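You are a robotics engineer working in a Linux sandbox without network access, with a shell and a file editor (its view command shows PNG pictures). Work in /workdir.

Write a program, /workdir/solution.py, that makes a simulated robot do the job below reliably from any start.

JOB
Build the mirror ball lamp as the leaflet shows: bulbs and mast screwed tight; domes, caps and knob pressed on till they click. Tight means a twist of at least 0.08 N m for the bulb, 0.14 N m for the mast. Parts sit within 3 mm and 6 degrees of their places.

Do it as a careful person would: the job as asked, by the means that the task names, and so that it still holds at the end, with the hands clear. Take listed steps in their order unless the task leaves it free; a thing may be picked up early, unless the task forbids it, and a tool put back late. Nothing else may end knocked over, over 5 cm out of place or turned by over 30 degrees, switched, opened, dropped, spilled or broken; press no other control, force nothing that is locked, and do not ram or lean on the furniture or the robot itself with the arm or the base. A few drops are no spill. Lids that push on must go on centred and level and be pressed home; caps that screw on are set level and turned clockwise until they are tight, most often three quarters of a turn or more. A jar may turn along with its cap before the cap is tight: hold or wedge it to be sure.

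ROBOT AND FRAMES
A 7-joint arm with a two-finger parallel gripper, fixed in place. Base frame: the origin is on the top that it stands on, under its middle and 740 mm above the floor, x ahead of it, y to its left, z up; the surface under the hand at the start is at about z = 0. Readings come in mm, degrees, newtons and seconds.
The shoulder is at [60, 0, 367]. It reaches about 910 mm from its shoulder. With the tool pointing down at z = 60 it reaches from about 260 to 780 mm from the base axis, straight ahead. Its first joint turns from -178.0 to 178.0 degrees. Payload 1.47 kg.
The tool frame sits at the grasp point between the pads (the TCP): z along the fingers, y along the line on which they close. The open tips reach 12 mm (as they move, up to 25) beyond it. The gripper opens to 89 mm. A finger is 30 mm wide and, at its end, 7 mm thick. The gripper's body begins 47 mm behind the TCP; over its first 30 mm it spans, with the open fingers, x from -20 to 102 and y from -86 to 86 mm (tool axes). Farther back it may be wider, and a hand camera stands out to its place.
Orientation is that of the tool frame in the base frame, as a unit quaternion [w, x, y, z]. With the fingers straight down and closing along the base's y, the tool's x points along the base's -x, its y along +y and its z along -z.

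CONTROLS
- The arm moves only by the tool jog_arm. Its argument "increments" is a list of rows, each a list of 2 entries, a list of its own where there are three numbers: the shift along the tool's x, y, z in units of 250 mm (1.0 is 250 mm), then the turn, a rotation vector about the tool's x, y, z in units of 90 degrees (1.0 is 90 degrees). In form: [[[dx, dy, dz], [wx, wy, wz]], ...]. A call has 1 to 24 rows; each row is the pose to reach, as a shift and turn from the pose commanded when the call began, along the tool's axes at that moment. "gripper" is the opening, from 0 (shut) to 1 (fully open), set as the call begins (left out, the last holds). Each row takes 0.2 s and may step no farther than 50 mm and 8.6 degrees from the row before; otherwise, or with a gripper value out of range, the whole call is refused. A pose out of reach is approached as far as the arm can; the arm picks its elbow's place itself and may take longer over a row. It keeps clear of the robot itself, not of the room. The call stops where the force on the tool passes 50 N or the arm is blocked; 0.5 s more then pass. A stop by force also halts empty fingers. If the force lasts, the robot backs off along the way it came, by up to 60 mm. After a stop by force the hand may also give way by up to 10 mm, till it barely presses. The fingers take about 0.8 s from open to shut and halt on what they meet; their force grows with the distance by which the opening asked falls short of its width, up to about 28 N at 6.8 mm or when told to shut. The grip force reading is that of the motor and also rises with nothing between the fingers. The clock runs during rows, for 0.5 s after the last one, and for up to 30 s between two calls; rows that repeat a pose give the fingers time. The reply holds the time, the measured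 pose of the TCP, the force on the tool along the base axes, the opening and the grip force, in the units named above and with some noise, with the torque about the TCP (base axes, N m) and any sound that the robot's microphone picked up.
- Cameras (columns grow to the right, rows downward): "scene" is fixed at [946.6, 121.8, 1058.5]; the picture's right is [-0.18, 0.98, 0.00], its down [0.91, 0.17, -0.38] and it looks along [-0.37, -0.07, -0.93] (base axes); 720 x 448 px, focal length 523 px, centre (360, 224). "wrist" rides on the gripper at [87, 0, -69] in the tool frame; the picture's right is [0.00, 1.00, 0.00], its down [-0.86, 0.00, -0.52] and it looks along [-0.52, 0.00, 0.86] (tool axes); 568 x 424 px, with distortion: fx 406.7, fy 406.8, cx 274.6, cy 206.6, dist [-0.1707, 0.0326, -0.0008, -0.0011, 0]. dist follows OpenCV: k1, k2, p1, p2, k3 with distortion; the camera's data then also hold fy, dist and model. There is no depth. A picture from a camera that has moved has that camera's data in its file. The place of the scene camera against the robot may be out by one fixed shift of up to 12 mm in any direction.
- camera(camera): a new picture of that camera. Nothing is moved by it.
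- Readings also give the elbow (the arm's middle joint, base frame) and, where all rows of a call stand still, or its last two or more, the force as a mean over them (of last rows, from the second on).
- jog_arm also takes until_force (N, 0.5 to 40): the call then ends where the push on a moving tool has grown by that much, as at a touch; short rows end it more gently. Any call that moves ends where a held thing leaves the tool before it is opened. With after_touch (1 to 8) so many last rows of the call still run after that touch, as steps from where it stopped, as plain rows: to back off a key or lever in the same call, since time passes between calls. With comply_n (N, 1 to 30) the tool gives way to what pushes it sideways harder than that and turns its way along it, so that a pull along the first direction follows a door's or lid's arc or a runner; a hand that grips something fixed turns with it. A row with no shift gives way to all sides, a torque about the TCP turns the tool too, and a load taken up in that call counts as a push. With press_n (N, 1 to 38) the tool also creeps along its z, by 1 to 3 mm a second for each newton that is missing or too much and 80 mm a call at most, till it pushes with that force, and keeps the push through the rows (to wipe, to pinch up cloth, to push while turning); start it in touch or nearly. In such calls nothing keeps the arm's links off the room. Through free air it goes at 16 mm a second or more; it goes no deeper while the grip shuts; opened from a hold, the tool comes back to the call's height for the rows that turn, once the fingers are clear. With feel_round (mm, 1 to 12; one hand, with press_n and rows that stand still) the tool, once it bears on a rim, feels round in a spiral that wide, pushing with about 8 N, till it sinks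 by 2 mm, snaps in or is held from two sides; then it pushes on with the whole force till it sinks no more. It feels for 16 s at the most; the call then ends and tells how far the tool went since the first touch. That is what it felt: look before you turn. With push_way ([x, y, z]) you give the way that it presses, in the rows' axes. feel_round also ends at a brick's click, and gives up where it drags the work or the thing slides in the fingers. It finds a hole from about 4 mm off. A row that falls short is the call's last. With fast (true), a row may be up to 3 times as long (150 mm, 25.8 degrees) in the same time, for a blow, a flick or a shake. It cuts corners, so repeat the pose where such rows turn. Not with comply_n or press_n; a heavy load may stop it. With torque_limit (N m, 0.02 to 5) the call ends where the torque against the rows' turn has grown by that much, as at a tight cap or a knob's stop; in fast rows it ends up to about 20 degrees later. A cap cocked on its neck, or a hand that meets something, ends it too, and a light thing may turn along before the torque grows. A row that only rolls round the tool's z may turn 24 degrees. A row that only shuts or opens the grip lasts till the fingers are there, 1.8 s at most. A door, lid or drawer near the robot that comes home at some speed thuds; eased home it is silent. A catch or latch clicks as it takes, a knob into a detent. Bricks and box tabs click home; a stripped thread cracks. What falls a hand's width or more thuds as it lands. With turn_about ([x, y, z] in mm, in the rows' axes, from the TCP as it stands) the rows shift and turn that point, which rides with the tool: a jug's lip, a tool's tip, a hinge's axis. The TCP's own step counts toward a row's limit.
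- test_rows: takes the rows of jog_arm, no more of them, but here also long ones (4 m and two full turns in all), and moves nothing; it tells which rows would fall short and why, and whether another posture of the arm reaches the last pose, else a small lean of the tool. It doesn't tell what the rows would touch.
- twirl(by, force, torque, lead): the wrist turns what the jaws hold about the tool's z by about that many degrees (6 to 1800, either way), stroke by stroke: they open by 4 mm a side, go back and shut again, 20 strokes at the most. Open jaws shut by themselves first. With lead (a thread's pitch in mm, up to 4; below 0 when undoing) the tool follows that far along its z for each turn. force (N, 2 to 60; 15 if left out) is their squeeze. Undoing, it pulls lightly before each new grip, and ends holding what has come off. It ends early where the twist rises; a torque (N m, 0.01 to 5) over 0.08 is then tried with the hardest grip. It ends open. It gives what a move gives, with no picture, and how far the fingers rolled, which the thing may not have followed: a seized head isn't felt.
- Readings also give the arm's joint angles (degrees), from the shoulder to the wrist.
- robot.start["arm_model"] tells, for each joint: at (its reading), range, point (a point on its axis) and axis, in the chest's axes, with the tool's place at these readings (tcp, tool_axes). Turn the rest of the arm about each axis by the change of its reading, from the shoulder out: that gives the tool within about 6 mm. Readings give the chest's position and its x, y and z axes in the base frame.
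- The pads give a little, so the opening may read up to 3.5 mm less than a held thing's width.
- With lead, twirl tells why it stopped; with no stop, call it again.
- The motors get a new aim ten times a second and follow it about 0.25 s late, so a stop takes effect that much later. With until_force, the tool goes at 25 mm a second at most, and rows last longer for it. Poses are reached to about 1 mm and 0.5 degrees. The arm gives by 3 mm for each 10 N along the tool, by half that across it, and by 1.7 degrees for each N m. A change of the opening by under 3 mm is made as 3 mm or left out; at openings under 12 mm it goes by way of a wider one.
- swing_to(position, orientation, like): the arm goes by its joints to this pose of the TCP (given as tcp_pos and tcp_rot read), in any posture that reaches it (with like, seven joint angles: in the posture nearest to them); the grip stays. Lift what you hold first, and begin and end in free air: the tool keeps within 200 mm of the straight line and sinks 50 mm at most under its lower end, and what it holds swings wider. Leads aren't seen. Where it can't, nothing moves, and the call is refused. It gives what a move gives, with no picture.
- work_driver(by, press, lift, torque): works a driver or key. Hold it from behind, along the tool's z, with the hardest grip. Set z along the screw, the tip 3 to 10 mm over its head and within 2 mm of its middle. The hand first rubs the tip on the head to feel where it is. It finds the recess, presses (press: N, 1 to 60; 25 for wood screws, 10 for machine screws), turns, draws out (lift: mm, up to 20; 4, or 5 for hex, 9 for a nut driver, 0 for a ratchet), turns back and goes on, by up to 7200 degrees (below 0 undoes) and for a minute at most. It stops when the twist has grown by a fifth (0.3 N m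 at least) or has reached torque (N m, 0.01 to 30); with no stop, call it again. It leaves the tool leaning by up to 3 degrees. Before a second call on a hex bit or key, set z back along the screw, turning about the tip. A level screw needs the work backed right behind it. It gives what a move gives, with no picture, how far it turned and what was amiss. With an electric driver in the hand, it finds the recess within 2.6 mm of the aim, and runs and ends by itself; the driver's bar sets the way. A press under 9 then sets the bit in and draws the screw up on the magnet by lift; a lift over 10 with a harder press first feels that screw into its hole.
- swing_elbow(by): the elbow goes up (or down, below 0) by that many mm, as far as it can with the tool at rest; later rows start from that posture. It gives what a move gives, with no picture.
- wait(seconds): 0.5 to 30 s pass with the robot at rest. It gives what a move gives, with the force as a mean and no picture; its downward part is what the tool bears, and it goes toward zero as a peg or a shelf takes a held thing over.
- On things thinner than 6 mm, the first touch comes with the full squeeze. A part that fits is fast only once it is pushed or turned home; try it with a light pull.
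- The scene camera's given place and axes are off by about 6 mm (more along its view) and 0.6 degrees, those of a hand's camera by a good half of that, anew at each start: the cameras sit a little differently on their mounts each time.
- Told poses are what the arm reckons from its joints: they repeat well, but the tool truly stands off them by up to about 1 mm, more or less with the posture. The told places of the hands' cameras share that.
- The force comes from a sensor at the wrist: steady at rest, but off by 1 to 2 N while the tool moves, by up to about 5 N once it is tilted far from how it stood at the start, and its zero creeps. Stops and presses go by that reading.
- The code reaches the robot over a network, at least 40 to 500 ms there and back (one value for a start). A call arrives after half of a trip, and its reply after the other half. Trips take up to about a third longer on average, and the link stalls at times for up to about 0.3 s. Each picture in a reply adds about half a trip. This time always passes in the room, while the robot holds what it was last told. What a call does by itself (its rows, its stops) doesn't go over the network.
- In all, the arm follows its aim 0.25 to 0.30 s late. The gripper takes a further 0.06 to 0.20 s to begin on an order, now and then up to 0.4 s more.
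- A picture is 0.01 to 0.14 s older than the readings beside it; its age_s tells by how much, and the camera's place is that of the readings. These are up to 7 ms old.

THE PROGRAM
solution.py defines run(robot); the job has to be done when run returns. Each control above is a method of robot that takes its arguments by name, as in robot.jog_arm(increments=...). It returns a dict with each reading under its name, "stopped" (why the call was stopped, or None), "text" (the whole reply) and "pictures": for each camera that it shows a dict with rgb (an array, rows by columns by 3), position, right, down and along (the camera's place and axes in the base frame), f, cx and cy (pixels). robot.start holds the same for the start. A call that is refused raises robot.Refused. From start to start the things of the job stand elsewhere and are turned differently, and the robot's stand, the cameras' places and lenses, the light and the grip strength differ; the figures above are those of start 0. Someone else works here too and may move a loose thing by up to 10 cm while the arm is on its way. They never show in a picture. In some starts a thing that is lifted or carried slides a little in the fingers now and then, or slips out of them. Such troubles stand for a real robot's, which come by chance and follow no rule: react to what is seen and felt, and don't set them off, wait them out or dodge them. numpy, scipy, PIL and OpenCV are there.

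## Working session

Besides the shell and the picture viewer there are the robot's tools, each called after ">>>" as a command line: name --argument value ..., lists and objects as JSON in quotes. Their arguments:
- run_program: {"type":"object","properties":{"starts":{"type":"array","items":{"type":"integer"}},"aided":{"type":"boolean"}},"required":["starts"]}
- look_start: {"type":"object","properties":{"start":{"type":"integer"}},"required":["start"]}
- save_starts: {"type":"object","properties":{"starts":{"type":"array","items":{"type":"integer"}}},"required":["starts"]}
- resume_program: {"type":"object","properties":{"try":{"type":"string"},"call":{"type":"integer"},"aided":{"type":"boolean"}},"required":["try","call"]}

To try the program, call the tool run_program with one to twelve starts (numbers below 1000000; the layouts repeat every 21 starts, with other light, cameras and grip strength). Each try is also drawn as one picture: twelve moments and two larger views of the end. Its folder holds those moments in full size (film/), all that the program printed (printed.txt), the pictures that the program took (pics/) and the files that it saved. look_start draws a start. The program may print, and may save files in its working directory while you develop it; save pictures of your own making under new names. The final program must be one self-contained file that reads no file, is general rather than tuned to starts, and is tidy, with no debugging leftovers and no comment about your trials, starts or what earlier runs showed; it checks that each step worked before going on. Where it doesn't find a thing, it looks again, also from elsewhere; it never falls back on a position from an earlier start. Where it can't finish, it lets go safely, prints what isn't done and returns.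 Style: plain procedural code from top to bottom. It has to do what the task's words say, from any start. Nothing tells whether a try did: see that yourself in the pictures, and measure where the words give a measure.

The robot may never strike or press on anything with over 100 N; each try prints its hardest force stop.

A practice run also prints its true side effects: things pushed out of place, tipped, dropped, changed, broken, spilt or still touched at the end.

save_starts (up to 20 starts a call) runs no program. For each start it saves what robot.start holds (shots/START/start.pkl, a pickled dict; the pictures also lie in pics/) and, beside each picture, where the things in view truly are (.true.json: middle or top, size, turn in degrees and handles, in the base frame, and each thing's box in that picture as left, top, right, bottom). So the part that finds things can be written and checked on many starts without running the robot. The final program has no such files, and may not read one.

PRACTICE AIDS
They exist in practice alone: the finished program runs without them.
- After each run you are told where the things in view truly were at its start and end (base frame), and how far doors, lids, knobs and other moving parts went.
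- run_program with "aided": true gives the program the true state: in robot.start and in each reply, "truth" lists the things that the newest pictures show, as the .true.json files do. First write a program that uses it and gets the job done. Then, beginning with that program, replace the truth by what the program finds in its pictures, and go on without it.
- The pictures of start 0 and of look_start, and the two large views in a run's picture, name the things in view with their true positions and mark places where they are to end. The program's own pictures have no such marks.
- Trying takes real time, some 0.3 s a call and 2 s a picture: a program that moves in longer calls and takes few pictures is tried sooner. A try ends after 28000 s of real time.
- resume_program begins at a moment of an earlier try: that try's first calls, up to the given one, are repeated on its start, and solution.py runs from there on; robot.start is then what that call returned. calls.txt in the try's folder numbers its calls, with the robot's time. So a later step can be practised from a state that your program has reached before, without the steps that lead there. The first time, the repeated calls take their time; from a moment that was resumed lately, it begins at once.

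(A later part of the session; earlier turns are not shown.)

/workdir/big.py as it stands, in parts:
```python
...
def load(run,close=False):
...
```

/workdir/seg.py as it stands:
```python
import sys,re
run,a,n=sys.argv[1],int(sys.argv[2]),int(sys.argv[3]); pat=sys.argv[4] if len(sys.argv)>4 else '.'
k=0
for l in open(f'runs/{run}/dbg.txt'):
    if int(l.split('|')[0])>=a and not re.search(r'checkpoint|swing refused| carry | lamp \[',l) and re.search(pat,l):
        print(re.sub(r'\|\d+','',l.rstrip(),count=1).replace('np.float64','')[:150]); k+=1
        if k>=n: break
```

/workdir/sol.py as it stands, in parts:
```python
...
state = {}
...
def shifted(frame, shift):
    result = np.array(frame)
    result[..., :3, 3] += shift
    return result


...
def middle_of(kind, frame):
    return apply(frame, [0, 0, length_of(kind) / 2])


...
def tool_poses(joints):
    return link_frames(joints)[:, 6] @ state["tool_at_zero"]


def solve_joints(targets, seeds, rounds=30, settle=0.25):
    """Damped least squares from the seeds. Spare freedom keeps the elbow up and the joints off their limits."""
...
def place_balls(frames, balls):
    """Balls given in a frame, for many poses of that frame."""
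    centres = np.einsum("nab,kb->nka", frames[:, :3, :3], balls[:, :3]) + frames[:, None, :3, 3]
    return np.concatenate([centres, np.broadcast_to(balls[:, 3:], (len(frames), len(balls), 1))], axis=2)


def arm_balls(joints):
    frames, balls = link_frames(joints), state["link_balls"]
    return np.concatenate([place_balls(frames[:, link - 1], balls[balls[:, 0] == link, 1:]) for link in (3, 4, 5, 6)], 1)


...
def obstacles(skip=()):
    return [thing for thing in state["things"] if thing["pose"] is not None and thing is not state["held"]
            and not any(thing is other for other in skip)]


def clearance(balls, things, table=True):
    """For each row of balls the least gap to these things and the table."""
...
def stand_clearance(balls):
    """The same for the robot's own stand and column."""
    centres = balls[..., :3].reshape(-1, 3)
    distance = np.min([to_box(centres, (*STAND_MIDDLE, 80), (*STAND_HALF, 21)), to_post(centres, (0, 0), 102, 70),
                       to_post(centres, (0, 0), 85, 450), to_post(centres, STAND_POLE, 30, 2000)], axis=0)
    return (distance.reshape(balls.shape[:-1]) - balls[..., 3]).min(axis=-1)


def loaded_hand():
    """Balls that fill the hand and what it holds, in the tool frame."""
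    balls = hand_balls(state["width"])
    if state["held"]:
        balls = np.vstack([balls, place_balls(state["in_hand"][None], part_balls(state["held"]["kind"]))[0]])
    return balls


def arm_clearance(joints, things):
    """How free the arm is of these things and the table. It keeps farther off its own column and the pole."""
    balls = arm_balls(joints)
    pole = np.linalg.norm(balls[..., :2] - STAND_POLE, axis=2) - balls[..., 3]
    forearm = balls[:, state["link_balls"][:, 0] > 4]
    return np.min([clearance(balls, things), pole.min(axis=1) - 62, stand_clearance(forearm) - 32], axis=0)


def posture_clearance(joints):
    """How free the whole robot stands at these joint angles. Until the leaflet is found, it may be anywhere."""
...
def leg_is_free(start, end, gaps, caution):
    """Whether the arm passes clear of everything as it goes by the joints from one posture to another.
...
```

```bash
cd /workdir; cat src/h_planning.py
```

```text
# ---------------------------------------------------------------- choosing grasps and ways to set down

BACK = 80.0  # How far the empty hand stands off a part when it looks at it.
LIFT = UP * 60  # How a part is lifted off the table.
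PAD_HALF_WIDTH, PAD_LENGTH = 15.0, 36.0
THIN = 8.0  # Only the very tips or corners of the fingers get round a thinner part where it lies.

# A plan to take a part holds its cost, the thing, the tool's pose in the part's frame before the fingers shut (grasp)
# and after (grip), the width between the fingers then, their opening before, the joint angles behind the part,
# and the shift that lifts it.
NO_PLAN = dict(cost=np.inf)


def spun(frames, step=15):
    """These poses, each turned about its own z in steps."""
    turns = np.array([pose([0, 0, 0], turn(UP, angle)) for angle in range(0, 360, step)])
    return (np.reshape(frames, (-1, 1, 4, 4)) @ turns).reshape(-1, 4, 4)


def grips_of(kind, grip):
    """Ways to hold a part between these heights: tool poses in the part's frame, their slants and their costs.

    The slant is the angle between the fingers and the part's axis; below 0 the camera is on the side of its foot.
    """
    (low, high), width = grip, grip_width(kind, grip)
    slants, sides, depths = (grid.ravel() for grid in np.meshgrid(
        np.arange(-180, 180, 10), (-13, -10, -7, 0, 7, 10, 13), (1.2, 2.5, 4, 7, 11, 16, 22)))
    axes = Rotation.from_euler("Y", slants[:, None] + 180, degrees=True).as_matrix()
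    middles = np.column_stack([sides, 0 * sides, tip_depth(width) - depths])
    grips = np.tile(np.eye(4), (len(axes), 1, 1))
    grips[:, :3, :3], grips[:, :3, 3] = axes, UP * (low + high) / 2 - np.einsum("nab,nb->na", axes, middles)
    line = middles[:, None] + axes[:, None, 2] * np.linspace(-0.5, 0.5, 21)[:, None] * (high - low)
    behind = tip_depth(width) - line[..., 2]
    touching = ((np.abs(line[..., 0]) < PAD_HALF_WIDTH - 2) & (behind > 1) & (behind < PAD_LENGTH)).mean(axis=1)
    costs = 4 * (1 - touching) ** 2 + (sides / 8) ** 2 + 3 / depths + depths / 60
    hand = hand_balls(width + 6)
    hand[:, 3] += 7 * (hand[:, 2] < -60)
    usable = clearance(place_balls(grips, hand), [dict(kind=kind, pose=np.eye(4))], table=False) > 2
    usable &= np.where(np.abs(sides) > 10, (width < THIN) & (depths < 2), touching > 0.45)
    usable &= (sides == 0) | (np.abs(np.sin(np.radians(slants))) > 0.3)
    return grips[usable], slants[usable], costs[usable]


def rate(tools, shut, opening, things, lift):
    """Rates tool poses at which the fingers shut or open. The hand must be free there, along the lift and behind.

    Gives the joint angles at the pose, at the end of the lift and behind it, and the costs.
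    """
    joints, costs = np.zeros((len(tools), 3, 7)), np.full(len(tools), np.inf)
    narrow, wide = hand_balls(shut), hand_balls(opening)
    balls = place_balls(tools, np.vstack([narrow, wide]))
    live = np.flatnonzero((balls[..., 2] - balls[..., 3]).min(axis=1) > 1.3)
    gaps = np.minimum(clearance(balls[live], things, table=False), stand_clearance(balls[live]) - 8)
    live, gaps = live[gaps > 0.8], gaps[gaps > 0.8]
    if not len(live):
        return joints, costs
    tools = tools[live]
    at, free = postures(tools)
    joints[live, 0], strain = at, posture_cost(at)
    for i, (way, hand) in enumerate([(lift, narrow), (-BACK * tools[:, :3, 2], wide)]):
        joints[live, i + 1], reached = solve_joints(shifted(tools, way), at, rounds=12, settle=0)
        free &= reached
        strain = np.maximum(strain, posture_cost(joints[live, i + 1]))
        for share in (0.2, 0.5, 1):
            passing = place_balls(shifted(tools, way * share)[free], hand)
            gaps[free] = np.minimum(gaps[free], np.minimum(clearance(passing, things), stand_clearance(passing) - 8))
    body = place_balls(tools[free], wide[wide[:, 3] > 10])
    arm = arm_clearance(joints[live[free]].reshape(-1, 7), things).reshape(-1, 3).min(axis=1)
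    roomy = np.minimum(clearance(body, things), arm - 12)
    total = strain[free] + 6 / (np.abs(gaps[free]) + 1) + 12 / (np.abs(roomy) + 2)
    costs[live[free]] = np.where((roomy > 2) & (gaps[free] > 0.8), total, np.inf)
    return joints, costs


def tilt_cost(tools):
    """Small where the fingers point down, close along the table, and the camera looks down."""
    tilt = angle_between(tools[:, :3, 2], -UP)
    sight = angle_between(tools[:, :3, :3] @ state["camera_mount"][:3, 2], -UP)
    costs = (tilt / 45) ** 2 + (np.maximum(sight - 50, 0) / 25) ** 2 + (tools[:, 2, 1] / 0.2) ** 2
    return np.where((tilt < 95) & (np.abs(tools[:, 2, 1]) < 0.6), costs, np.inf)


def rate_places(thing, grip, width, places, lift):
    """Rates these poses of a part that is held in this grip."""
    joints, costs = rate(places @ grip, width, width + 11, obstacles([thing]), lift)
    return joints, costs + tilt_cost(places @ grip)


def way_out(thing):
    """How a part is taken off its place: straight up, or along the table if the robot's stand overhangs it."""
    body = place_balls(thing["pose"][None], part_balls(thing["kind"]))
    if stand_clearance(body + np.outer([0.3, 0.6, 1], [*LIFT, 0])[:, None]).min() > 10:
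        return LIFT
    ways = np.array([[*heading(yaw) * 70 + UP * 4, 0] for yaw in range(0, 360, 15)])[:, None]
    room = np.min([clearance(body + ways * share, obstacles([thing]), table=False) for share in (0.5, 1)], axis=0)
    return ways[np.minimum(stand_clearance(body + ways + [0, 0, 40, 0]), 3 * room).argmax(), 0, :3]


def rate_grasps(thing, grips, width):
    """For each grip the best way to take the part so, as a plan."""
    grasps = (spun(np.eye(4)) @ grips[:, None]).reshape(-1, 4, 4)
    tools = thing["pose"] @ grasps
    tilts = tilt_cost(tools)
    usable = np.flatnonzero(tilts < tilts.min() + 10)
    plans, lift = [NO_PLAN] * len(grips), way_out(thing)
    for spare, extra in ((18, 0), (7, 1.5)):
        opening = min(max(width + spare, 16), FULL_OPENING)
        joints, costs = rate(tools[usable], width, opening, obstacles([thing]), lift)
        costs += tilts[usable] + extra + np.abs(joints[:, 2] - state["joints"]).max(axis=1) / 400
        for i, cost, behind in zip(usable, costs, joints[:, 2]):
            if cost < plans[i // 24]["cost"]:
                plans[i // 24] = dict(cost=cost, thing=thing, grasp=grasps[i], grip=grips[i // 24], width=width,
                                      opening=opening, behind=behind, lift=lift)
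    return plans


def plan_grasp(thing, places, lift, grip=None):
    """The best way to take a part that also serves to bring it to one of the places."""
    kind, width = thing["kind"], grip_width(thing["kind"], grip)
    grips, slants, costs = grips_of(kind, grip or PARTS[kind]["grip"])
    # The camera tells how a part sits between the fingers best from aslant above a bulb, and from the side of a fuse.
    costs += 4 * ((kind == "bulb") & (slants < 55) | (kind == "fuse") & (np.abs(slants - 45) < 30))
    fingers = np.vstack([hand_balls(width), hand_balls(width + 11)])
    fingers = fingers[fingers[:, 2] > -15]
    least_place = np.full(len(grips), np.inf)
    for place in places[::5]:
        free = clearance(place_balls(place @ grips, fingers), obstacles([thing])) > 1.5
        least_place[free] = np.minimum(least_place, tilt_cost(place @ grips))[free]
    least_take = np.min([tilt_cost(frame @ grips) for frame in spun(thing["pose"])], axis=0)
    bounds = costs + least_place + least_take
    order = np.argsort(bounds)[:np.isfinite(bounds).sum()]
    best, tried = NO_PLAN, []
    for batch in np.array_split(order, len(order) // 20 + 1):
        if not len(batch) or bounds[batch[0]] + 1.5 > best["cost"]:
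            break
        for i, plan in zip(batch, rate_grasps(thing, grips[batch], width)):
            if costs[i] + plan["cost"] + least_place[i] + 0.7 < best["cost"] and tried.count(slants[i]) < 3:
                tried.append(slants[i])
                cost = costs[i] + plan["cost"] + rate_places(thing, grips[i], width, places, lift)[1].min()
                if cost < best["cost"]:
                    best = dict(plan, cost=cost, places=places)
    return best


def end_grips(kind):
    """Ways to hold a short part by its two ends, and their costs. A wide mouth gives the fingers a poor hold."""
    length, mouth = length_of(kind), PARTS[kind].get("mouth", 0)
    sides, depths, yaws = (grid.ravel() for grid in np.meshgrid((-8, -4, 0, 4, 8), (3, 5, 8, 14), (0, 180)))
    across = pose([0, 0, length / 2], [[0, 0, -1], [-1, 0, 0], [0, 1, 0]])
    grips = [across @ pose([side, 0, depth - tip_depth(length)], turn(UP, yaw))
             for side, depth, yaw in zip(sides, depths, yaws)]
    return np.array(grips), 2 + (sides / 8) ** 2 + (3 + mouth) / depths + depths / 60 + 4 * (mouth > PAD_HALF_WIDTH)


def toppled_ball(thing):
    return thing["kind"] == "ball" and thing["pose"][2, 2] < 0.5


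def grip_zones(thing):
    """The heights between which a part may be taken in order to move it. A ball that has toppled is taken round its belly."""
    part = PARTS[thing["kind"]]
    return [part["grip"]] * (not toppled_ball(thing)) + part.get("pinches", [])


def plan_pinch(thing):
    """A grasp that only gets a part out of a tight spot.

    It may be askew or graze the part: the fingers then straighten the part and push it into their middle.
    """
    kind, others, lift = thing["kind"], obstacles([thing]), way_out(thing)
    families = [(*grips_of(kind, grip)[::2], grip_width(kind, grip), (0, -10, 10, -20, 20, -30, 30))
                for grip in grip_zones(thing)]
    if length_of(kind) < FULL_OPENING - 10:
        families.append((*end_grips(kind), length_of(kind), (0, -8, 8)))
    level = axes_from(UP, thing["pose"][:3, 2] + [1e-3, 0, 0])
    pivot = inverse(thing["pose"]) @ pose(grip_point(kind, thing["pose"]), level)
    best = NO_PLAN
    for grips, grip_costs, width, yaws in families:
        for yaw, aside in itertools.product(yaws, (0, -2.5, 2.5, -5, 5)):
            skew = pivot @ pose([0, aside, 0], turn(UP, yaw)) @ inverse(pivot)
            body = place_balls((thing["pose"] @ skew)[None], part_balls(kind))
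            if (yaw or aside) and clearance(body, others, table=False)[0] < 0:
                continue
            grasps = (spun(skew, 10) @ grips[:, None]).reshape(-1, 4, 4)
            tools = thing["pose"] @ grasps
            costs = np.repeat(grip_costs, 36) + tilt_cost(tools) + abs(yaw) / 10 + abs(aside) / 5
            for spare in (14, 9, 5):
                opening = min(max(width + spare, 16), FULL_OPENING)
                tips = hand_balls(opening)
                tips = tips[(tips[:, 3] < 4) | (tips[:, 3] == 7)]
                usable = np.flatnonzero(costs < min(best["cost"] - 2 - 12 / spare, costs.min() + 7))
                usable = usable[clearance(place_balls(tools[usable], tips), others) > 0.8]
                graze = np.maximum(1 - clearance(place_balls(tools[usable], tips), [thing]), 0)
                totals = costs[usable] + 12 / spare + np.where(graze < 3.5, 2 * graze, np.inf)
                order = np.argsort(totals)[:np.isfinite(totals).sum()]
                order = np.r_[order[:80], order[80::len(order) // 80 + 1]]
                joints, strains = rate(tools[usable[order]], width, opening, others, lift)
                for i, cost, behind in zip(usable[order], totals[order] + strains, joints[:, 2]):
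                    if cost < best["cost"]:
                        best = dict(cost=cost, thing=thing, grasp=grasps[i], grip=grips[i // 36], width=width,
                                    opening=opening, behind=behind, lift=lift)
                        DBG['pinch'] = (yaw, aside, spare, width, float(graze[usable == i][0]))  # DBG
    return best


def places_on_lamp(kind, spot):
    """The poses at which the hand may let a part go on the lamp, and the lift above them at which it has to arrive."""
    meets, low, _ = PARTS[kind]["way"]
    return spun(state["lamp"]["pose"] @ pose([*spot, low])), UP * (meets - low + 30)


def free_spots(thing):
    """A few spots on the table that have much room round them and are easy to reach."""
    cells = state["table"][over_table(state["table"], -90)]
    probes = np.vstack([[0, 0, 15], circle((0, 0, 15), 55, 8)[0], circle((0, 0, 150), 110, 8)[0]])
    balls = np.pad(cells[:, None] + probes, ((0, 0), (0, 0), (0, 1)))
    room = np.minimum(clearance(balls, obstacles([thing]), table=False), stand_clearance(balls))
    scores = (np.minimum(room, 60) - ((np.hypot(cells[:, 0], cells[:, 1]) - 470) / 30) ** 2
              - np.linalg.norm(cells - state["lamp"]["pose"][:3, 3], axis=1) / 60)
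    spots = []
    for _ in range(2):
        spots.append(cells[scores.argmax()])
        scores[np.linalg.norm(cells - spots[-1], axis=1) < 100] = -np.inf
    return spots


def places_on_table(thing, rise):
    """Poses at which a part may be set down on the table with its axis at this rise.

    A part that lies is turned so that a hand that leans toward its top can take it again.
    """
    kind, spots = thing["kind"], free_spots(thing)
    if rise == 90:
        return spun([resting_pose(kind, spot, rise, 0) for spot in spots])
    ways = list(itertools.product(spots, range(0, 360, 30)))
    hands = [pose(spot + UP * 50, axes_from(-UP - 0.7 * heading(yaw), heading(yaw))) for spot, yaw in ways]
    costs = rate(np.array(hands), 50, 70, obstacles([thing]), LIFT)[1]
    return spun([resting_pose(kind, spot, rise, yaw) for (spot, yaw), cost in zip(ways, costs) if cost <= np.median(costs)], 180)
```

```bash
cd /workdir; python3 seg.py 040_start141 305 75; cat src/ib_raking.py; ls runs/040_start141; cat src/z_dbg.py
```

```text
307 refit bulb [1.1,-0.9,-0.0] turn 2.5 score 0.95 of 0.75 err -
312 grip bulb 26.0 expected 25.6 F [0.6,0.0,0.1]
317 held bulb foot [-0.01,0.4,0.18] turn 0.04 [0.88,0.75,0.76,0.54,0.72,0.73,0.38,0.41] err -
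320    . z 34.6 F [0.7,0.2,1.0] T [-0.06,0.12,0.0] w 26.0 {'stopped': 'row 15: touch'}
320 put bulb [-0.01,0.17,-0.0] [0.0,-0.1,1.3]
322 ===== bulb c5.2/sl70/tilt22/o18 309.8
325 refit bulb [5.9,-4.3,-0.0] turn 2.0 score 0.88 of 0.75 err -
325 TROUBLE the bulb lies otherwise than it seemed
325 ===== bulb c4.7/sl70/tilt20/o18 309.8
328 refit bulb [-0.68,-0.35,-0.64] turn 0.42 score 0.89 of 0.75 err -
335 grip bulb 25.6 expected 25.6 F [0.9,0.1,0.0]
341 held bulb foot [0.37,-0.01,-0.21] turn 0.36 [0.66,0.58,0.64,0.62,0.64,0.57,0.41,0.4] err -
344    . z 103.4 F [1.1,0.4,0.6] T [0.03,0.06,0.17] w 25.6 {'stopped': 'row 10: touch'}
344 down [69.8,-54.9,57.8] [0.0,0.5,0.8]
350 seated bulb [0.04,0.36,-0.01] [0.63,0.68,1.0] err -
356    . z 100.7 F [0.6,-0.3,-0.3] T [0.0,0.07,0.01] w 38.0 {'stopped': 'the twist at the wrist rose to the torque asked for','fingers rolled': 905.0,
356 twirled 6.8
358 seated bulb [0.25,-0.35,0.19] [0.75,0.85,1.0] err -
358 ===== bulb NONE 309.8
358 rearrange c8.8/sl90/tilt12/o14 (8,0,14,57.8,0.0)
362 refit bulb [2.3,-0.3,1.6] turn 2.9 score 0.49 of 0.75 err -
369 refit bulb [0.5,0.0,1.6] turn 0.71 score 0.85 of 0.75 err -
375 grip bulb 58.0 expected 57.8 F [1.0,-0.4,0.1]
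376 TROUBLE there is no free way for the arm
376 TROUBLE there is no free way for the arm
376 TROUBLE there is no free way for the arm
376 TROUBLE there is no free way for the arm
376 TROUBLE there is no free way for the arm
376 TROUBLE there is no free way for the arm
376 TROUBLE there is no free way for the arm
376 TROUBLE there is no free way for the arm
376 TROUBLE there is no free way for the arm
376 TROUBLE there is no free way for the arm
376 TROUBLE there is no free way for the arm
376 TROUBLE there is no free way for the arm
376 TROUBLE there is no free way for the arm
376 TROUBLE there is no free way for the arm
376 TROUBLE there is no free way for the arm
376 TROUBLE there is no free way for the arm
376 TROUBLE there is no free way for the arm
376 TROUBLE there is no free way for the arm
376 TROUBLE there is no free way for the arm
376 TROUBLE there is no free way for the arm
377    . z 31.5 F [0.8,-0.2,-0.3] T [-0.02,0.11,0.03] w 58.0 {'stopped': 'row 14: touch'}
# ---------------------------------------------------------------- making parts easier to take

EASY = 12.0  # A part whose best grasp costs more than this is first moved to a better place.
# How far from the base's axis the fingers get round a part with ease, and where they no longer do at all.
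WITHIN_REACH, OUT_OF_REACH = 850.0, 925.0


def distance_out(thing):
    return np.linalg.norm(middle_of(thing["kind"], thing["pose"])[:2])


def cheapest(plans):
    """The first plan that is plainly good, or else the best of them all."""
    best = NO_PLAN
    for plan in plans:
        best = min(best, plan, key=lambda candidate: candidate["cost"])
        if best["cost"] < 8:
            break
    return best


def righted_places(thing):
    """Places at which a part stands; for one that is upside down, places close above which it is let go on its side."""
    return places_on_table(thing, 90) if thing["pose"][2, 2] > -0.7 else shifted(places_on_table(thing, 0), UP * 5)


def rearrange(robot, things, limit, easy=EASY):
    """Moves one of these parts to a free spot, turning it toward upright if it can. Tells whether there was a way."""
    plan = cheapest(plan_grasp(thing, righted_places(thing), LIFT, grip) for thing in things
                    if "mouth" in PARTS[thing["kind"]] for grip in grip_zones(thing))
    if plan["cost"] > easy:
        plan = min(plan, cheapest(plan_pinch(thing) for thing in things), key=lambda candidate: candidate["cost"])
    dbg('rearrange', plan_text(plan), 'places' in plan or DBG.get('pinch'))  # DBG
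    if plan["cost"] >= limit:
        return False
    take(robot, plan)
    put_down(robot, plan["places"]) if "places" in plan else put_aside(robot)
    return True


def take_rake(robot, mast):
    """Takes the mast by its nut, with its rod pointing ahead of the fingers."""
    grips, slants, costs = grips_of("mast", MAST_NUT)
    ahead = np.isin(np.abs(slants), (130, 140, 150))
    for _ in range(3):
        if mast["pose"] is None:
            find_part(robot, mast)
        plans = rate_grasps(mast, grips[ahead], grip_width("mast", MAST_NUT))
        totals = costs[ahead] + [plan["cost"] for plan in plans]
        dbg('rake', plan_text(plans[totals.argmin()]), totals.min())  # DBG
        if np.isfinite(totals.min()):
            return take(robot, plans[totals.argmin()])
        plan = plan_pinch(mast)
        if plan is NO_PLAN:
            break
        take(robot, plan)
        places = places_on_table(mast, resting_rises("mast", False)[0])
        put_down(robot, places[angle_between(places[:, :3, 2], places[:, :3, 3]) < 100])
    raise Trouble("there is no way to take the mast as a rake")


def sweeps(thing):
    """Poses of the mast with its rod low behind a part, and for each the way in which it sweeps the part nearer."""
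    middle = middle_of(thing["kind"], thing["pose"]) * [1, 1, 0]
    body = place_balls(thing["pose"][None], part_balls(thing["kind"]))[0]
    places, ways = [], []
    for side, yaw, dip in itertools.product((-1, 1), range(12, 80, 6), (10, 18, 26)):
        along = turn(UP, side * yaw) @ unit(middle)
        way, axis = side * np.cross(UP, along), unit(along - UP * np.tan(np.radians(dip)))
        tip = middle + along * (24 - dip / 3) + UP * 5 - way * (((middle - body[:, :3]) @ way + body[:, 3]).max() + 12)
        places.append(pose(tip - axis * length_of("mast"), axes_from(axis)))
        ways.append(way)
    return spun(places, 10), np.repeat(ways, 36, axis=0)


def plan_sweep(thing):
    """The best stroke of the held mast: its first pose, its shift, where the part ends, and the posture above it."""
    places, ways = sweeps(thing)
    tools, middle = places @ inverse(state["in_hand"]), middle_of(thing["kind"], thing["pose"])
    joints, costs = rate(tools, state["width"], state["width"], obstacles(), LIFT)
    usable = np.flatnonzero(np.isfinite(costs))
    if not len(usable):
        raise Trouble(f"the {thing['kind']} lies too far off")
    tools, ways, lengths = tools[usable], ways[usable], np.zeros(len(usable))
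    for length in range(20, 200, 20):
        moved = np.concatenate([place_balls(shifted(tools, ways * length), loaded_hand()),
                                place_balls(shifted(np.tile(thing["pose"], (len(ways), 1, 1)), ways * length),
                                            part_balls(thing["kind"]))], axis=1)
        before = np.linalg.norm((middle + ways * (length - 40))[:, :2], axis=1)
        lengths[(lengths == length - 20) & (before > WITHIN_REACH - 30) & over_table(middle + ways * length, 10)
                & (clearance(moved, obstacles([thing]), table=False) > 4)] = length
    ends = middle + ways * (lengths[:, None] - 12)
    totals = costs[usable] + np.maximum(np.linalg.norm(ends[:, :2], axis=1), WITHIN_REACH - 30) / 4 + lengths / 40
    best = totals.argmin()
    dbg('sweep', len(usable), 'cost', costs[usable][best], 'yaw', angle_between(ways[best], middle * [1, 1, 0]) - 90, 'length', lengths[best], 'from', distance_out(thing), 'to', np.linalg.norm(ends[best, :2]), 'tilt', angle_between(tools[best, :3, 2], -UP), 'roll', tools[best, 2, 1], joints[usable[best], 0])  # DBG
    return places[usable[best]], ways[best] * lengths[best], ends[best], joints[usable[best], 1]


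def rake_in(robot, thing):
    """Sweeps a part that lies out of reach nearer with the rod of the mast."""
    take_rake(robot, loose("mast")[0])
    for _ in range(4):
        place, shift, end, above = plan_sweep(thing)
        travel(robot, above)
        DBG['tag'] = 'rake'  # DBG
        refit_held(take_view(robot))
        target = aim(place)
        try:
            move(robot, shifted(target, UP * 35), step=10)
            move(robot, target, step=5, until_force=8)
            move(robot, shifted(target, shift), step=8, until_force=8)
        finally:
            lose(thing)
            thing["near"] = end
            jog(robot, shifted(state["tool"], LIFT - unit(shift) * 8), step=10)
        find_part(robot, thing)
        if distance_out(thing) < WITHIN_REACH:
            break
    put_aside(robot)


def clear_round(robot, thing):
    """Moves one of the loose parts that crowd this one out of the way. Tells whether there was a way."""
    body = place_balls(thing["pose"][None], part_balls(thing["kind"]))
    return rearrange(robot, [other for other in loose() if other["pose"] is not None and other is not thing
                             and not other["racked"] and clearance(body, [other], table=False)[0] < 45], np.inf)


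calls.txt
ckpt_123.pkl
ckpt_147.pkl
ckpt_169.pkl
ckpt_192.pkl
ckpt_212.pkl
ckpt_275.pkl
ckpt_30.pkl
ckpt_303.pkl
ckpt_325.pkl
ckpt_358.pkl
ckpt_376.pkl
ckpt_59.pkl
ckpt_93.pkl
dbg.txt
film
film.png
pics
printed.txt
solution.py
views.pkl
import pickle, time, os, base64
DBG = dict(log=[], t0=time.time(), clock=0, verbose=False, n=0, tag='', out=None)
def dbg(*a):
    line = f"{DBG['n']}|{DBG['clock']:.0f} " + ' '.join(str(np.round(x, 2 if np.abs(x).max() < 1.001 else 1).tolist() if isinstance(x, (np.ndarray, float, np.floating)) else x) for x in a).replace(', ', ',')
    if DBG['out'] is None: print(line, flush=True)
    else: DBG['out'].write(line + '\n'); DBG['out'].flush()
def dbg_reply(reply):
    DBG['clock'] = reply['clock']
    extra = {k: (v.split(';')[0].replace('the force on the tool changed by as much as was asked', 'touch').replace('stopped in ', '') if k == 'stopped' else v) for k, v in reply.items() if k not in ('text', 'clock', 'tcp_pos', 'tcp_rot', 'ft_force', 'ft_torque', 'width', 'grasp_force', 'joint angles', 'elbow', "joints allow a turn about the tool's z of", 'chest position', 'chest axes', 'truth', 'pictures', 'arm_model', 'mean force', 'stops so far') and v is not None and not k.startswith('stopped in')}
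    if extra or DBG['verbose']:
        dbg('   .', 'z', reply['tcp_pos'][2], 'F', reply['ft_force'], 'T', reply['ft_torque'], 'w', reply['width'], extra or '')
def dbg_picture(picture):
    if DBG['out'] is None: return
    e = dict(pic={k: v for k, v in picture.items() if k != 'rgb'}, png=cv2.imencode('.png', picture['rgb'])[1], tool=state['tool'], width=state['width'], joints=state['joints'], tag=DBG['tag'], n=DBG['n'], state=dbg_state(), truth=DBG.get('truth'))
    with open('views.pkl', 'ab') as f: pickle.dump(e, f)
def dbg_state():
    return dict(state)
def dbg_checkpoint(name):
    if DBG['out'] is None: return
    dbg('checkpoint', name)
    pickle.dump((DBG['n'], dbg_state()), open(f"ckpt_{DBG['n']}.pkl", 'wb'))
class Counting:
    def __init__(self, robot):
        self.robot, self.start, self.Refused = robot, robot.start, robot.Refused
        DBG['out'] = open('dbg.txt', 'w')
    def __getattr__(self, name):
        def call(**k):
            DBG['n'] += 1
            r = getattr(self.robot, name)(**k)
            if 'truth' in r: DBG['truth'] = r['truth']
            DBG['text'] = r.get('text')
            return r
        return call
def dbg_restore(robot):
    if 'CKPT' not in globals(): return False
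    DBG['n'], saved = pickle.loads(base64.b64decode(CKPT))
    state.update(saved)
    if 'empty_view' not in state:
        state['empty_view'] = dict(lens=np.array([[406.7, 0, 274.6], [0, 406.8, 206.6], [0, 0, 1]]), dist=[-0.17, 0.03, 0, 0, 0], hidden=np.pad(np.zeros((250, 508), bool), ((30, 144), (30, 30)), constant_values=1))
    for t in state['things']: t.setdefault('match', 0.7); t.setdefault('missed_at', []); t.setdefault('ends_known', not ('dome' in t['kind'] and t['pose'] is not None and abs(t['pose'][2, 2]) < .03))
    state.setdefault('swung', False)
    if 'STOP' in globals(): del STEPS[STOP:]
    return True
def dbg_truth(spot, within=30):
    to_lamp = inverse(state['lamp']['pose'])
    dbg('truth', [(t['name'], np.round(apply(to_lamp, t['centre']), 1).tolist(), t['tilt'], t['foot_top_z']) for t in DBG.get('truth', []) if np.hypot(*apply(to_lamp, t['centre'])[:2] - spot) < within and t['name'] not in ('lamp base', 'reflector')])
def foot():
    return apply(inverse(state['lamp']['pose']), (state['tool'] @ state['in_hand'])[:3, 3])
def thing_of(kind, i=0):
    return [t for t in state['things'] if t['kind'] == kind and t['seat'] is None][i]
def plan_text(plan):
    if 'thing' not in plan: return 'NONE'
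    g = plan['grip']; tool = plan['thing']['pose'] @ plan['grasp']
    slant = np.degrees(np.arctan2(-g[0, 2], -g[2, 2]))
    return 'c%.1f/sl%.0f/tilt%.0f/o%.0f' % (plan['cost'], slant, angle_between(tool[:3, 2], -UP), plan['opening'] - plan['width'])
def dbg_error(kind, frame):
    name = {'knob': 'speed knob', 'top cap': 'tip cap', 'ball': 'mirror ball'}.get(kind, kind)
    extra = length_of(kind) / 2
    c = [(np.array(t['centre']) - apply(frame, UP * extra), t['tilt']) for t in DBG.get('truth', []) if t['name'] == name]
    if not c: return '-'
    d, tilt = min(c, key=lambda a: np.linalg.norm(a[0]))
    return f"{np.round(d, 1).tolist()} tilt {tilt}/{angle_between(frame[:3, 2], UP):.0f}"
```

```bash
cd /workdir; export PYTHONPATH=.:$PYTHONPATH; cat > tmp/t141.py <<'EOF'
import pickle, numpy as np, sol as S
np.set_printoptions(precision=1, suppress=True, linewidth=150)
n, st = pickle.load(open('runs/040_start141/ckpt_376.pkl','rb'))
S.state.update(st); state=S.state
print(state['joints'], state['tool'], state['held']['kind'], state['held']['pose'][:3,3])
q=state['joints'][None]
hand=S.place_balls(S.tool_poses(q), S.loaded_hand())
pole = np.linalg.norm(hand[..., :2] - S.STAND_POLE, axis=2) - hand[..., 3]
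print('gaps', S.posture_clearance(q), S.clearance(hand,S.obstacles()), S.stand_clearance(hand), pole.min()-65, S.arm_clearance(q,S.obstacles()))
for t in S.obstacles(): print(t['kind'], S.middle_of(t['kind'],t['pose']) if t['kind'] in S.PARTS else t['pose'][:3,3], S.clearance(hand,[t],False), S.clearance(S.arm_balls(q),[t],False))
print(len(state['shunned']), state['shunned'][:3])
for g in state['shunned'][:3]: print(S.posture_clearance(g[None]), S.tool_poses(g[None])[0,:3,3])
tools=S.tool_poses(q)
lifted = [S.shifted(tools, S.UP * height - tools[:, :3, 2] * back) for height, back in ((50, 0), (120, 0), (220, 0), (340, 0), (0, 70), (70, 70))]
nodes, reached = S.solve_joints(np.vstack(lifted), np.tile(q, (len(lifted), 1)), settle=0)
print(nodes, reached, S.posture_clearance(nodes))
for nd in nodes:
    print([S.leg_is_free(q[0], nd, S.posture_clearance(np.array([q[0],nd])), c) for c in (1,.25)], S.posture_clearance(q+np.linspace(0,1,9)[:,None]*(nd-q)))
EOF
python3 tmp/t141.py
```

```text
[-21.7  -0.7  56.7 167.6  48.3  17.3  11.6] [[  0.9  -0.4  -0.1 273. ]
 [ -0.4  -0.9   0.2 146.2]
 [ -0.2  -0.1  -1.   91.3]
 [  0.    0.    0.    1. ]] bulb [282.5 175.7  78.5]
gaps [24.5] [24.5] [108.5] 292.344769552091 [45.3]
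lamp [424.9 141.2  -0.9] [24.5] [80.]
rack [670.3 189.   -1.7] [80.] [80.]
leaflet [326.2 290.1   4.2] [49.8] [80.]
fuse [376.9 189.3  55.5] [75.6] [80.]
knob [473.   93.1  51.4] [80.] [80.]
fuse cap [376.9 189.3  61.2] [66.2] [80.]
reflector [336.6 130.6  54.7] [38.3] [80.]
reflector [435.6 229.6  54.7] [80.] [80.]
reflector [513.3 151.8  54.6] [80.] [80.]
reflector [414.3  52.8  54.6] [80.] [80.]
bulb [336.6 130.6  76.4] [39.] [80.]
bulb [435.6 229.6  76.4] [80.] [80.]
bulb [513.3 151.8  76.3] [80.] [80.]
mast [605.3 291.9  10.5] [80.] [80.]
blue dome [ 216.9 -237.9   25. ] [80.] [80.]
green dome [241.5 -43.6  24.9] [80.] [80.]
yellow dome [527.8 312.7  25. ] [80.] [80.]
red dome [192.7  48.7  37.3] [63.2] [80.]
collar [513.7 464.5   6.4] [80.] [80.]
ball [637.6 523.8  45. ] [80.] [80.]
top cap [433.6 330.8   8.8] [80.] [80.]
20 [array([-24.5,  11.7,   4.4, 150.8,   3.6,  18.2, -23.6]), array([-82.3,  12.7,   4.1, 149.2,   3.5,  18.7, -21.6]), array([-78.6,  13.1,   1. , 148. ,   1. ,  21. , -78.5])]
[62.] [ 400.4 -120.6   92.4]
[62.] [ 139.7 -360.6   92.4]
[62.] [ 140.4 -360.6   92.4]
[[-21.  -25.2  56.3 167.1  55.2  41.6   9.3]
 [-18.2 -43.8  45.9 164.   48.2  63.4  13.4]
 [-17.7 -52.2  33.4 153.3  37.1  82.3  18.5]
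 [-18.6 -49.7  24.8 134.4  29.3  98.8  23.3]
 [-22.9 -30.8  53.1 166.4  52.5  48.4   7.9]
 [-20.3 -45.3  42.4 162.2  44.5  67.2  12.1]] [ True  True  True  True  True  True] [ 19.6  -1.4 -11.3 -11.1  18.1  -9.3]
[np.False_, np.True_] [24.5 29.6 35.1 37.  33.9 30.5 27.  23.4 19.6]
[np.False_, np.True_] [24.5 34.2 33.6 34.4 32.9 27.9 19.7  7.8 -1.4]
[np.False_, np.True_] [ 24.5  30.3  24.9  36.3  37.1  19.8   5.7  -4.7 -11.3]
[np.False_, np.True_] [ 24.5  23.8  25.6  59.5  40.4  23.    8.4  -3.  -11.1]
[np.False_, np.True_] [24.5 30.6 34.4 32.7 32.4 30.5 26.5 22.3 18.1]
[np.False_, np.True_] [24.5 33.4 29.4 30.6 36.9 29.4 14.1  1.2 -9.3]
```

View /workdir/runs/040_start141/film.png

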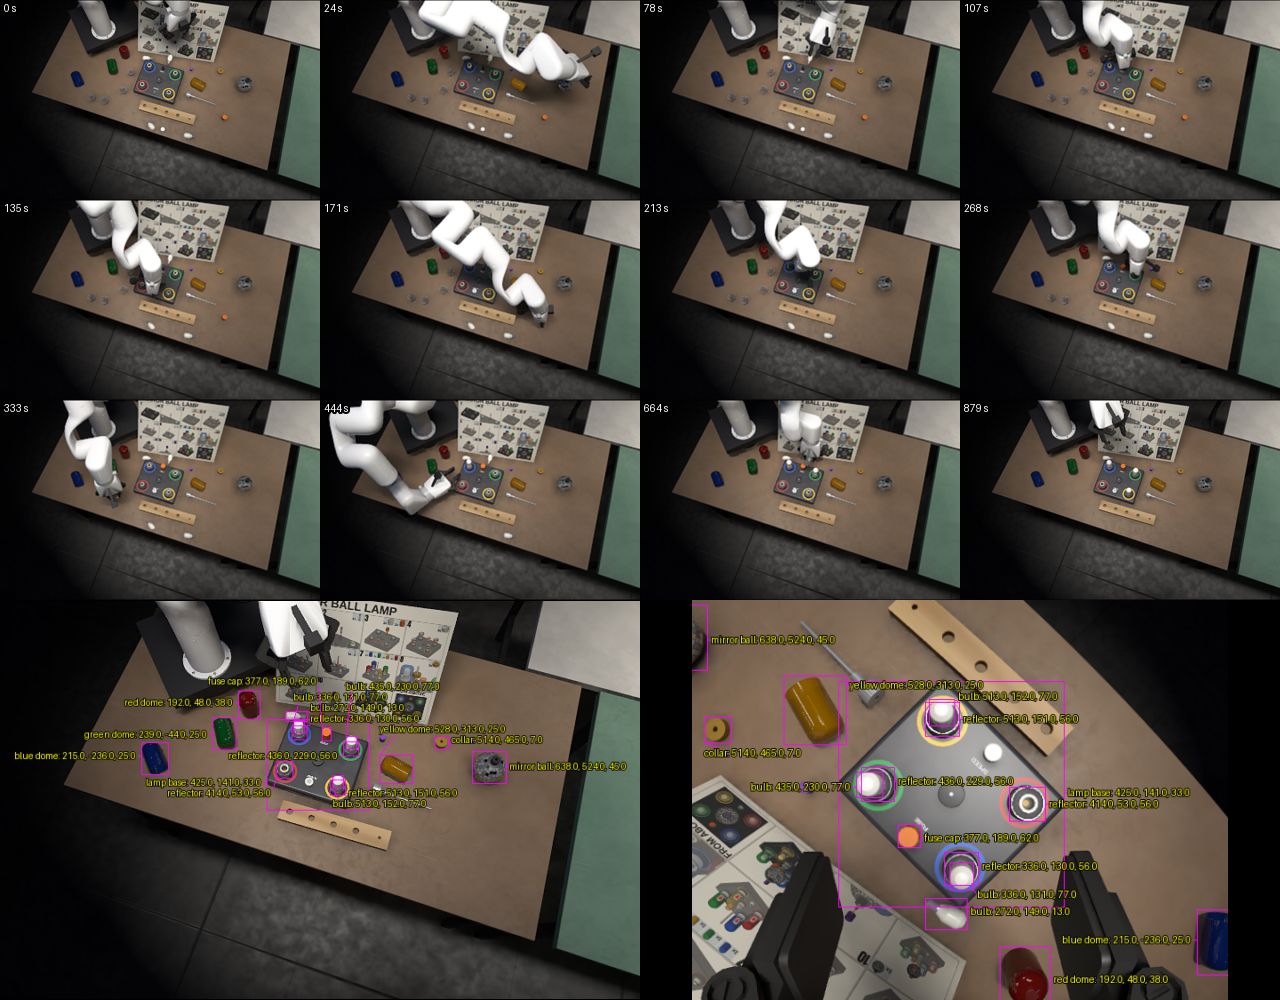

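```bash
cd /workdir; python3 seg.py 040_start134 700 22; echo; python3 seg.py 040_start134 270 22; echo; grep -n "slipped" -B6 -A3 runs/036_start125/dbg.txt | cut -c1-170 | head -30; for d in runs/03[3-6]_* runs/040_*; do grep -H "slipped" $d/dbg.txt 2>/dev/null | cut -c1-100; done
```

```text
702    . z 233.2 F [1.8,-2.1,-0.6] T [0.02,0.1,-0.02] w 31.5 {'stopped': 'row 5: touch'}
702 down [0.2,-0.8,204.9] [1.0,-1.7,0.5]
706 down [-0.0,-0.8,148.7] [1.2,-1.0,0.5]
709 seated collar [0.01,0.3,-0.09] [0.96,0.85,0.47] err -
709 ===== ball c4.4/sl30/tilt30/o18 877.6
713 refit ball [1.0,-1.9,0.0] turn 0.08 score 0.65 of 0.59 err -
717 grip ball 20.0 expected 20.0 F [1.0,-0.6,-0.7]
718    . z 163.4 F [0.9,-0.4,-0.8] T [0.1,0.06,0.03] w 0.0 {'stopped': 'row 5: the held thing left the tool'}
718 TROUBLE the ball slipped out of the fingers
722 assign ball [0.69] [892.9,409.4,35.8] err -
727 close ball 0.67 [893.7,409.1,35.8] err -
727 found ball 0.67 [893.7,409.1,35.8] err -
727 ===== ball NONE 982.9
727 rearrange NONE None
727 rearrange NONE None
727 TROUBLE there is no way to take the ball
731 assign ball [0.65] [893.5,409.4,35.8] err -
736 close ball 0.64 [892.9,409.0,35.8] err -
736 found ball 0.64 [892.9,409.0,35.8] err -
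736 ===== ball NONE 982.1
736 rearrange NONE None
736 rearrange NONE None

270 held bulb foot [3.3,-5.9,0.7] turn 10.0 [0.69,0.57,0.73,0.73,0.66,0.53,0.59,0.33] err -
277 held bulb foot [0.2,-1.6,0.1] turn 2.4 [0.66,0.63,0.67,0.24,0.51,0.5,0.33,0.41] err -
283    . z 113.9 F [-0.2,0.3,0.5] T [0.04,0.0,-0.03] w 25.5 {'stopped': 'row 4: touch'}
283 down [70.0,55.0,70.1] [-0.1,0.0,1.0]
284    . z 113.9 F [0.0,0.0,0.9] T [0.04,0.01,0.02] w 25.5 {'stopped': 'row 3: touch'}
284 down [69.9,54.9,70.1] [0.1,-0.3,1.4]
285    . z 104.3 F [-0.5,0.4,-0.1] T [0.07,0.02,-0.05] w 25.5 {'stopped': 'row 8: it sank and bears again,or is held from two sides','the tool went si
285 felt [68.2,51.6,60.6] [-0.4,0.1,0.4]
286    . z 104.3 F [-0.4,0.4,0.0] T [0.1,0.02,-0.05] w 25.5 {'stopped': 'row 3: touch'}
286 down [68.2,51.6,60.6] [-0.3,0.1,0.5]
287    . z 104.4 F [0.0,0.4,-0.4] T [0.03,-0.01,-0.01] w 25.5 {'stopped': 'row 3: touch'}
292 pull 3.7 [-0.1,0.0,-0.6] fast False
292 TROUBLE there is no way to set the bulb down
297 held bulb foot [0.11,-0.15,-0.32] turn 0.4 [0.77,0.7,0.71,0.21,0.69,0.5,0.37,0.42] err -
300    . z 33.0 F [-0.2,0.1,-0.1] T [-0.02,-0.08,0.0] w 25.5 {'stopped': 'row 14: touch'}
300 put bulb [0.0,0.1,2.4] [0.1,-0.1,0.5]
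306 assign bulb [0.84] [313.7,-282.3,13.5] err -
310 close bulb 0.88 [313.8,-282.1,13.4] err -
310 found bulb 0.88 [313.8,-282.1,13.4] err -
310 ===== bulb c5.3/sl60/tilt30/o18 421.9
313 refit bulb [0.4,0.1,-0.46] turn 1.1 score 0.86 of 0.75 err -
318 grip bulb 25.5 expected 25.6 F [-0.1,-0.1,-0.2]

79-159|263 ===== reflector c7.5/sl-30/tilt30/o18 200.0
80-162|270 refit reflector [0.06,0.22,0.02] turn 0.04 score 0.83 of 0.75 err -
81-167|279 grip reflector 38.0 expected 38.8 F [0.3,0.3,0.5]
82-168|280 carry 2.3
83-169|282    . z 201.6 F [1.8,0.4,2.9] T [-0.1,0.1,0.04] w 20.1 {'stopped': 'the held thing left the tool'}
84-170|284    . z 197.7 F [0.1,0.5,0.6] T [-0.08,0.01,0.01] w 0.0 {'stopped': 'the held thing left the tool'}
85:170|284 TROUBLE the reflector slipped out of the fingers
86-170|284 checkpoint trouble
87-174|289 assign reflector [0.76,0.47]
88-176|292 refit reflector [-0.02,-0.49,0.02] turn 179.5 score 0.81 of 0.75 err -
--
341-695|1471 ===== collar c5.6/sl30/tilt30/o18 851.0
342-698|1477 refit collar [-0.58,0.5,-0.05] turn 0.0 score 0.82 of 0.75 err -
343-705|1488 grip collar 31.7 expected 32.0 F [0.5,-0.6,2.3]
344-706|1490 carry 1.8
345-707|1491    . z 312.0 F [-0.2,-1.8,-6.8] T [-0.07,-0.39,0.16] w 0.0 {'stopped': 'the held thing left the tool','heard': 'thud'}
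346-708|1492    . z 82.0 F [3.5,0.6,-7.0] T [-0.15,0.15,-0.13] w 0.0 {'stopped': 'the held thing left the tool'}
347:708|1492 TROUBLE the collar slipped out of the fingers
348-708|1492 checkpoint trouble
349-712|1498 assign collar [0.93]
350-712|1498 ===== collar NONE 954.9
runs/036_start124/dbg.txt:379|888 TROUBLE the mast slipped out of the fingers
runs/036_start125/dbg.txt:170|284 TROUBLE the reflector slipped out of the fingers
runs/036_start125/dbg.txt:708|1492 TROUBLE the collar slipped out of the fingers
runs/036_start129/dbg.txt:634|1536 TROUBLE the collar slipped out of the fingers
runs/040_start134/dbg.txt:718|1461 TROUBLE the ball slipped out of the fingers
```

```bash
cd /workdir; sed -n '712,722p' runs/040_start134/calls.txt | cut -c1-330
```

```text
712 1455.0 s jog_arm
713 1457.0 s jog_arm
714 1458.2 s wait
715 1459.5 s jog_arm
716 1461.3 s jog_arm
717 1462.7 s swing_to
718 1462.8 s camera
719 1466.1 s swing_to
720 1466.3 s camera
721 1470.8 s swing_to
722 1470.9 s camera
```

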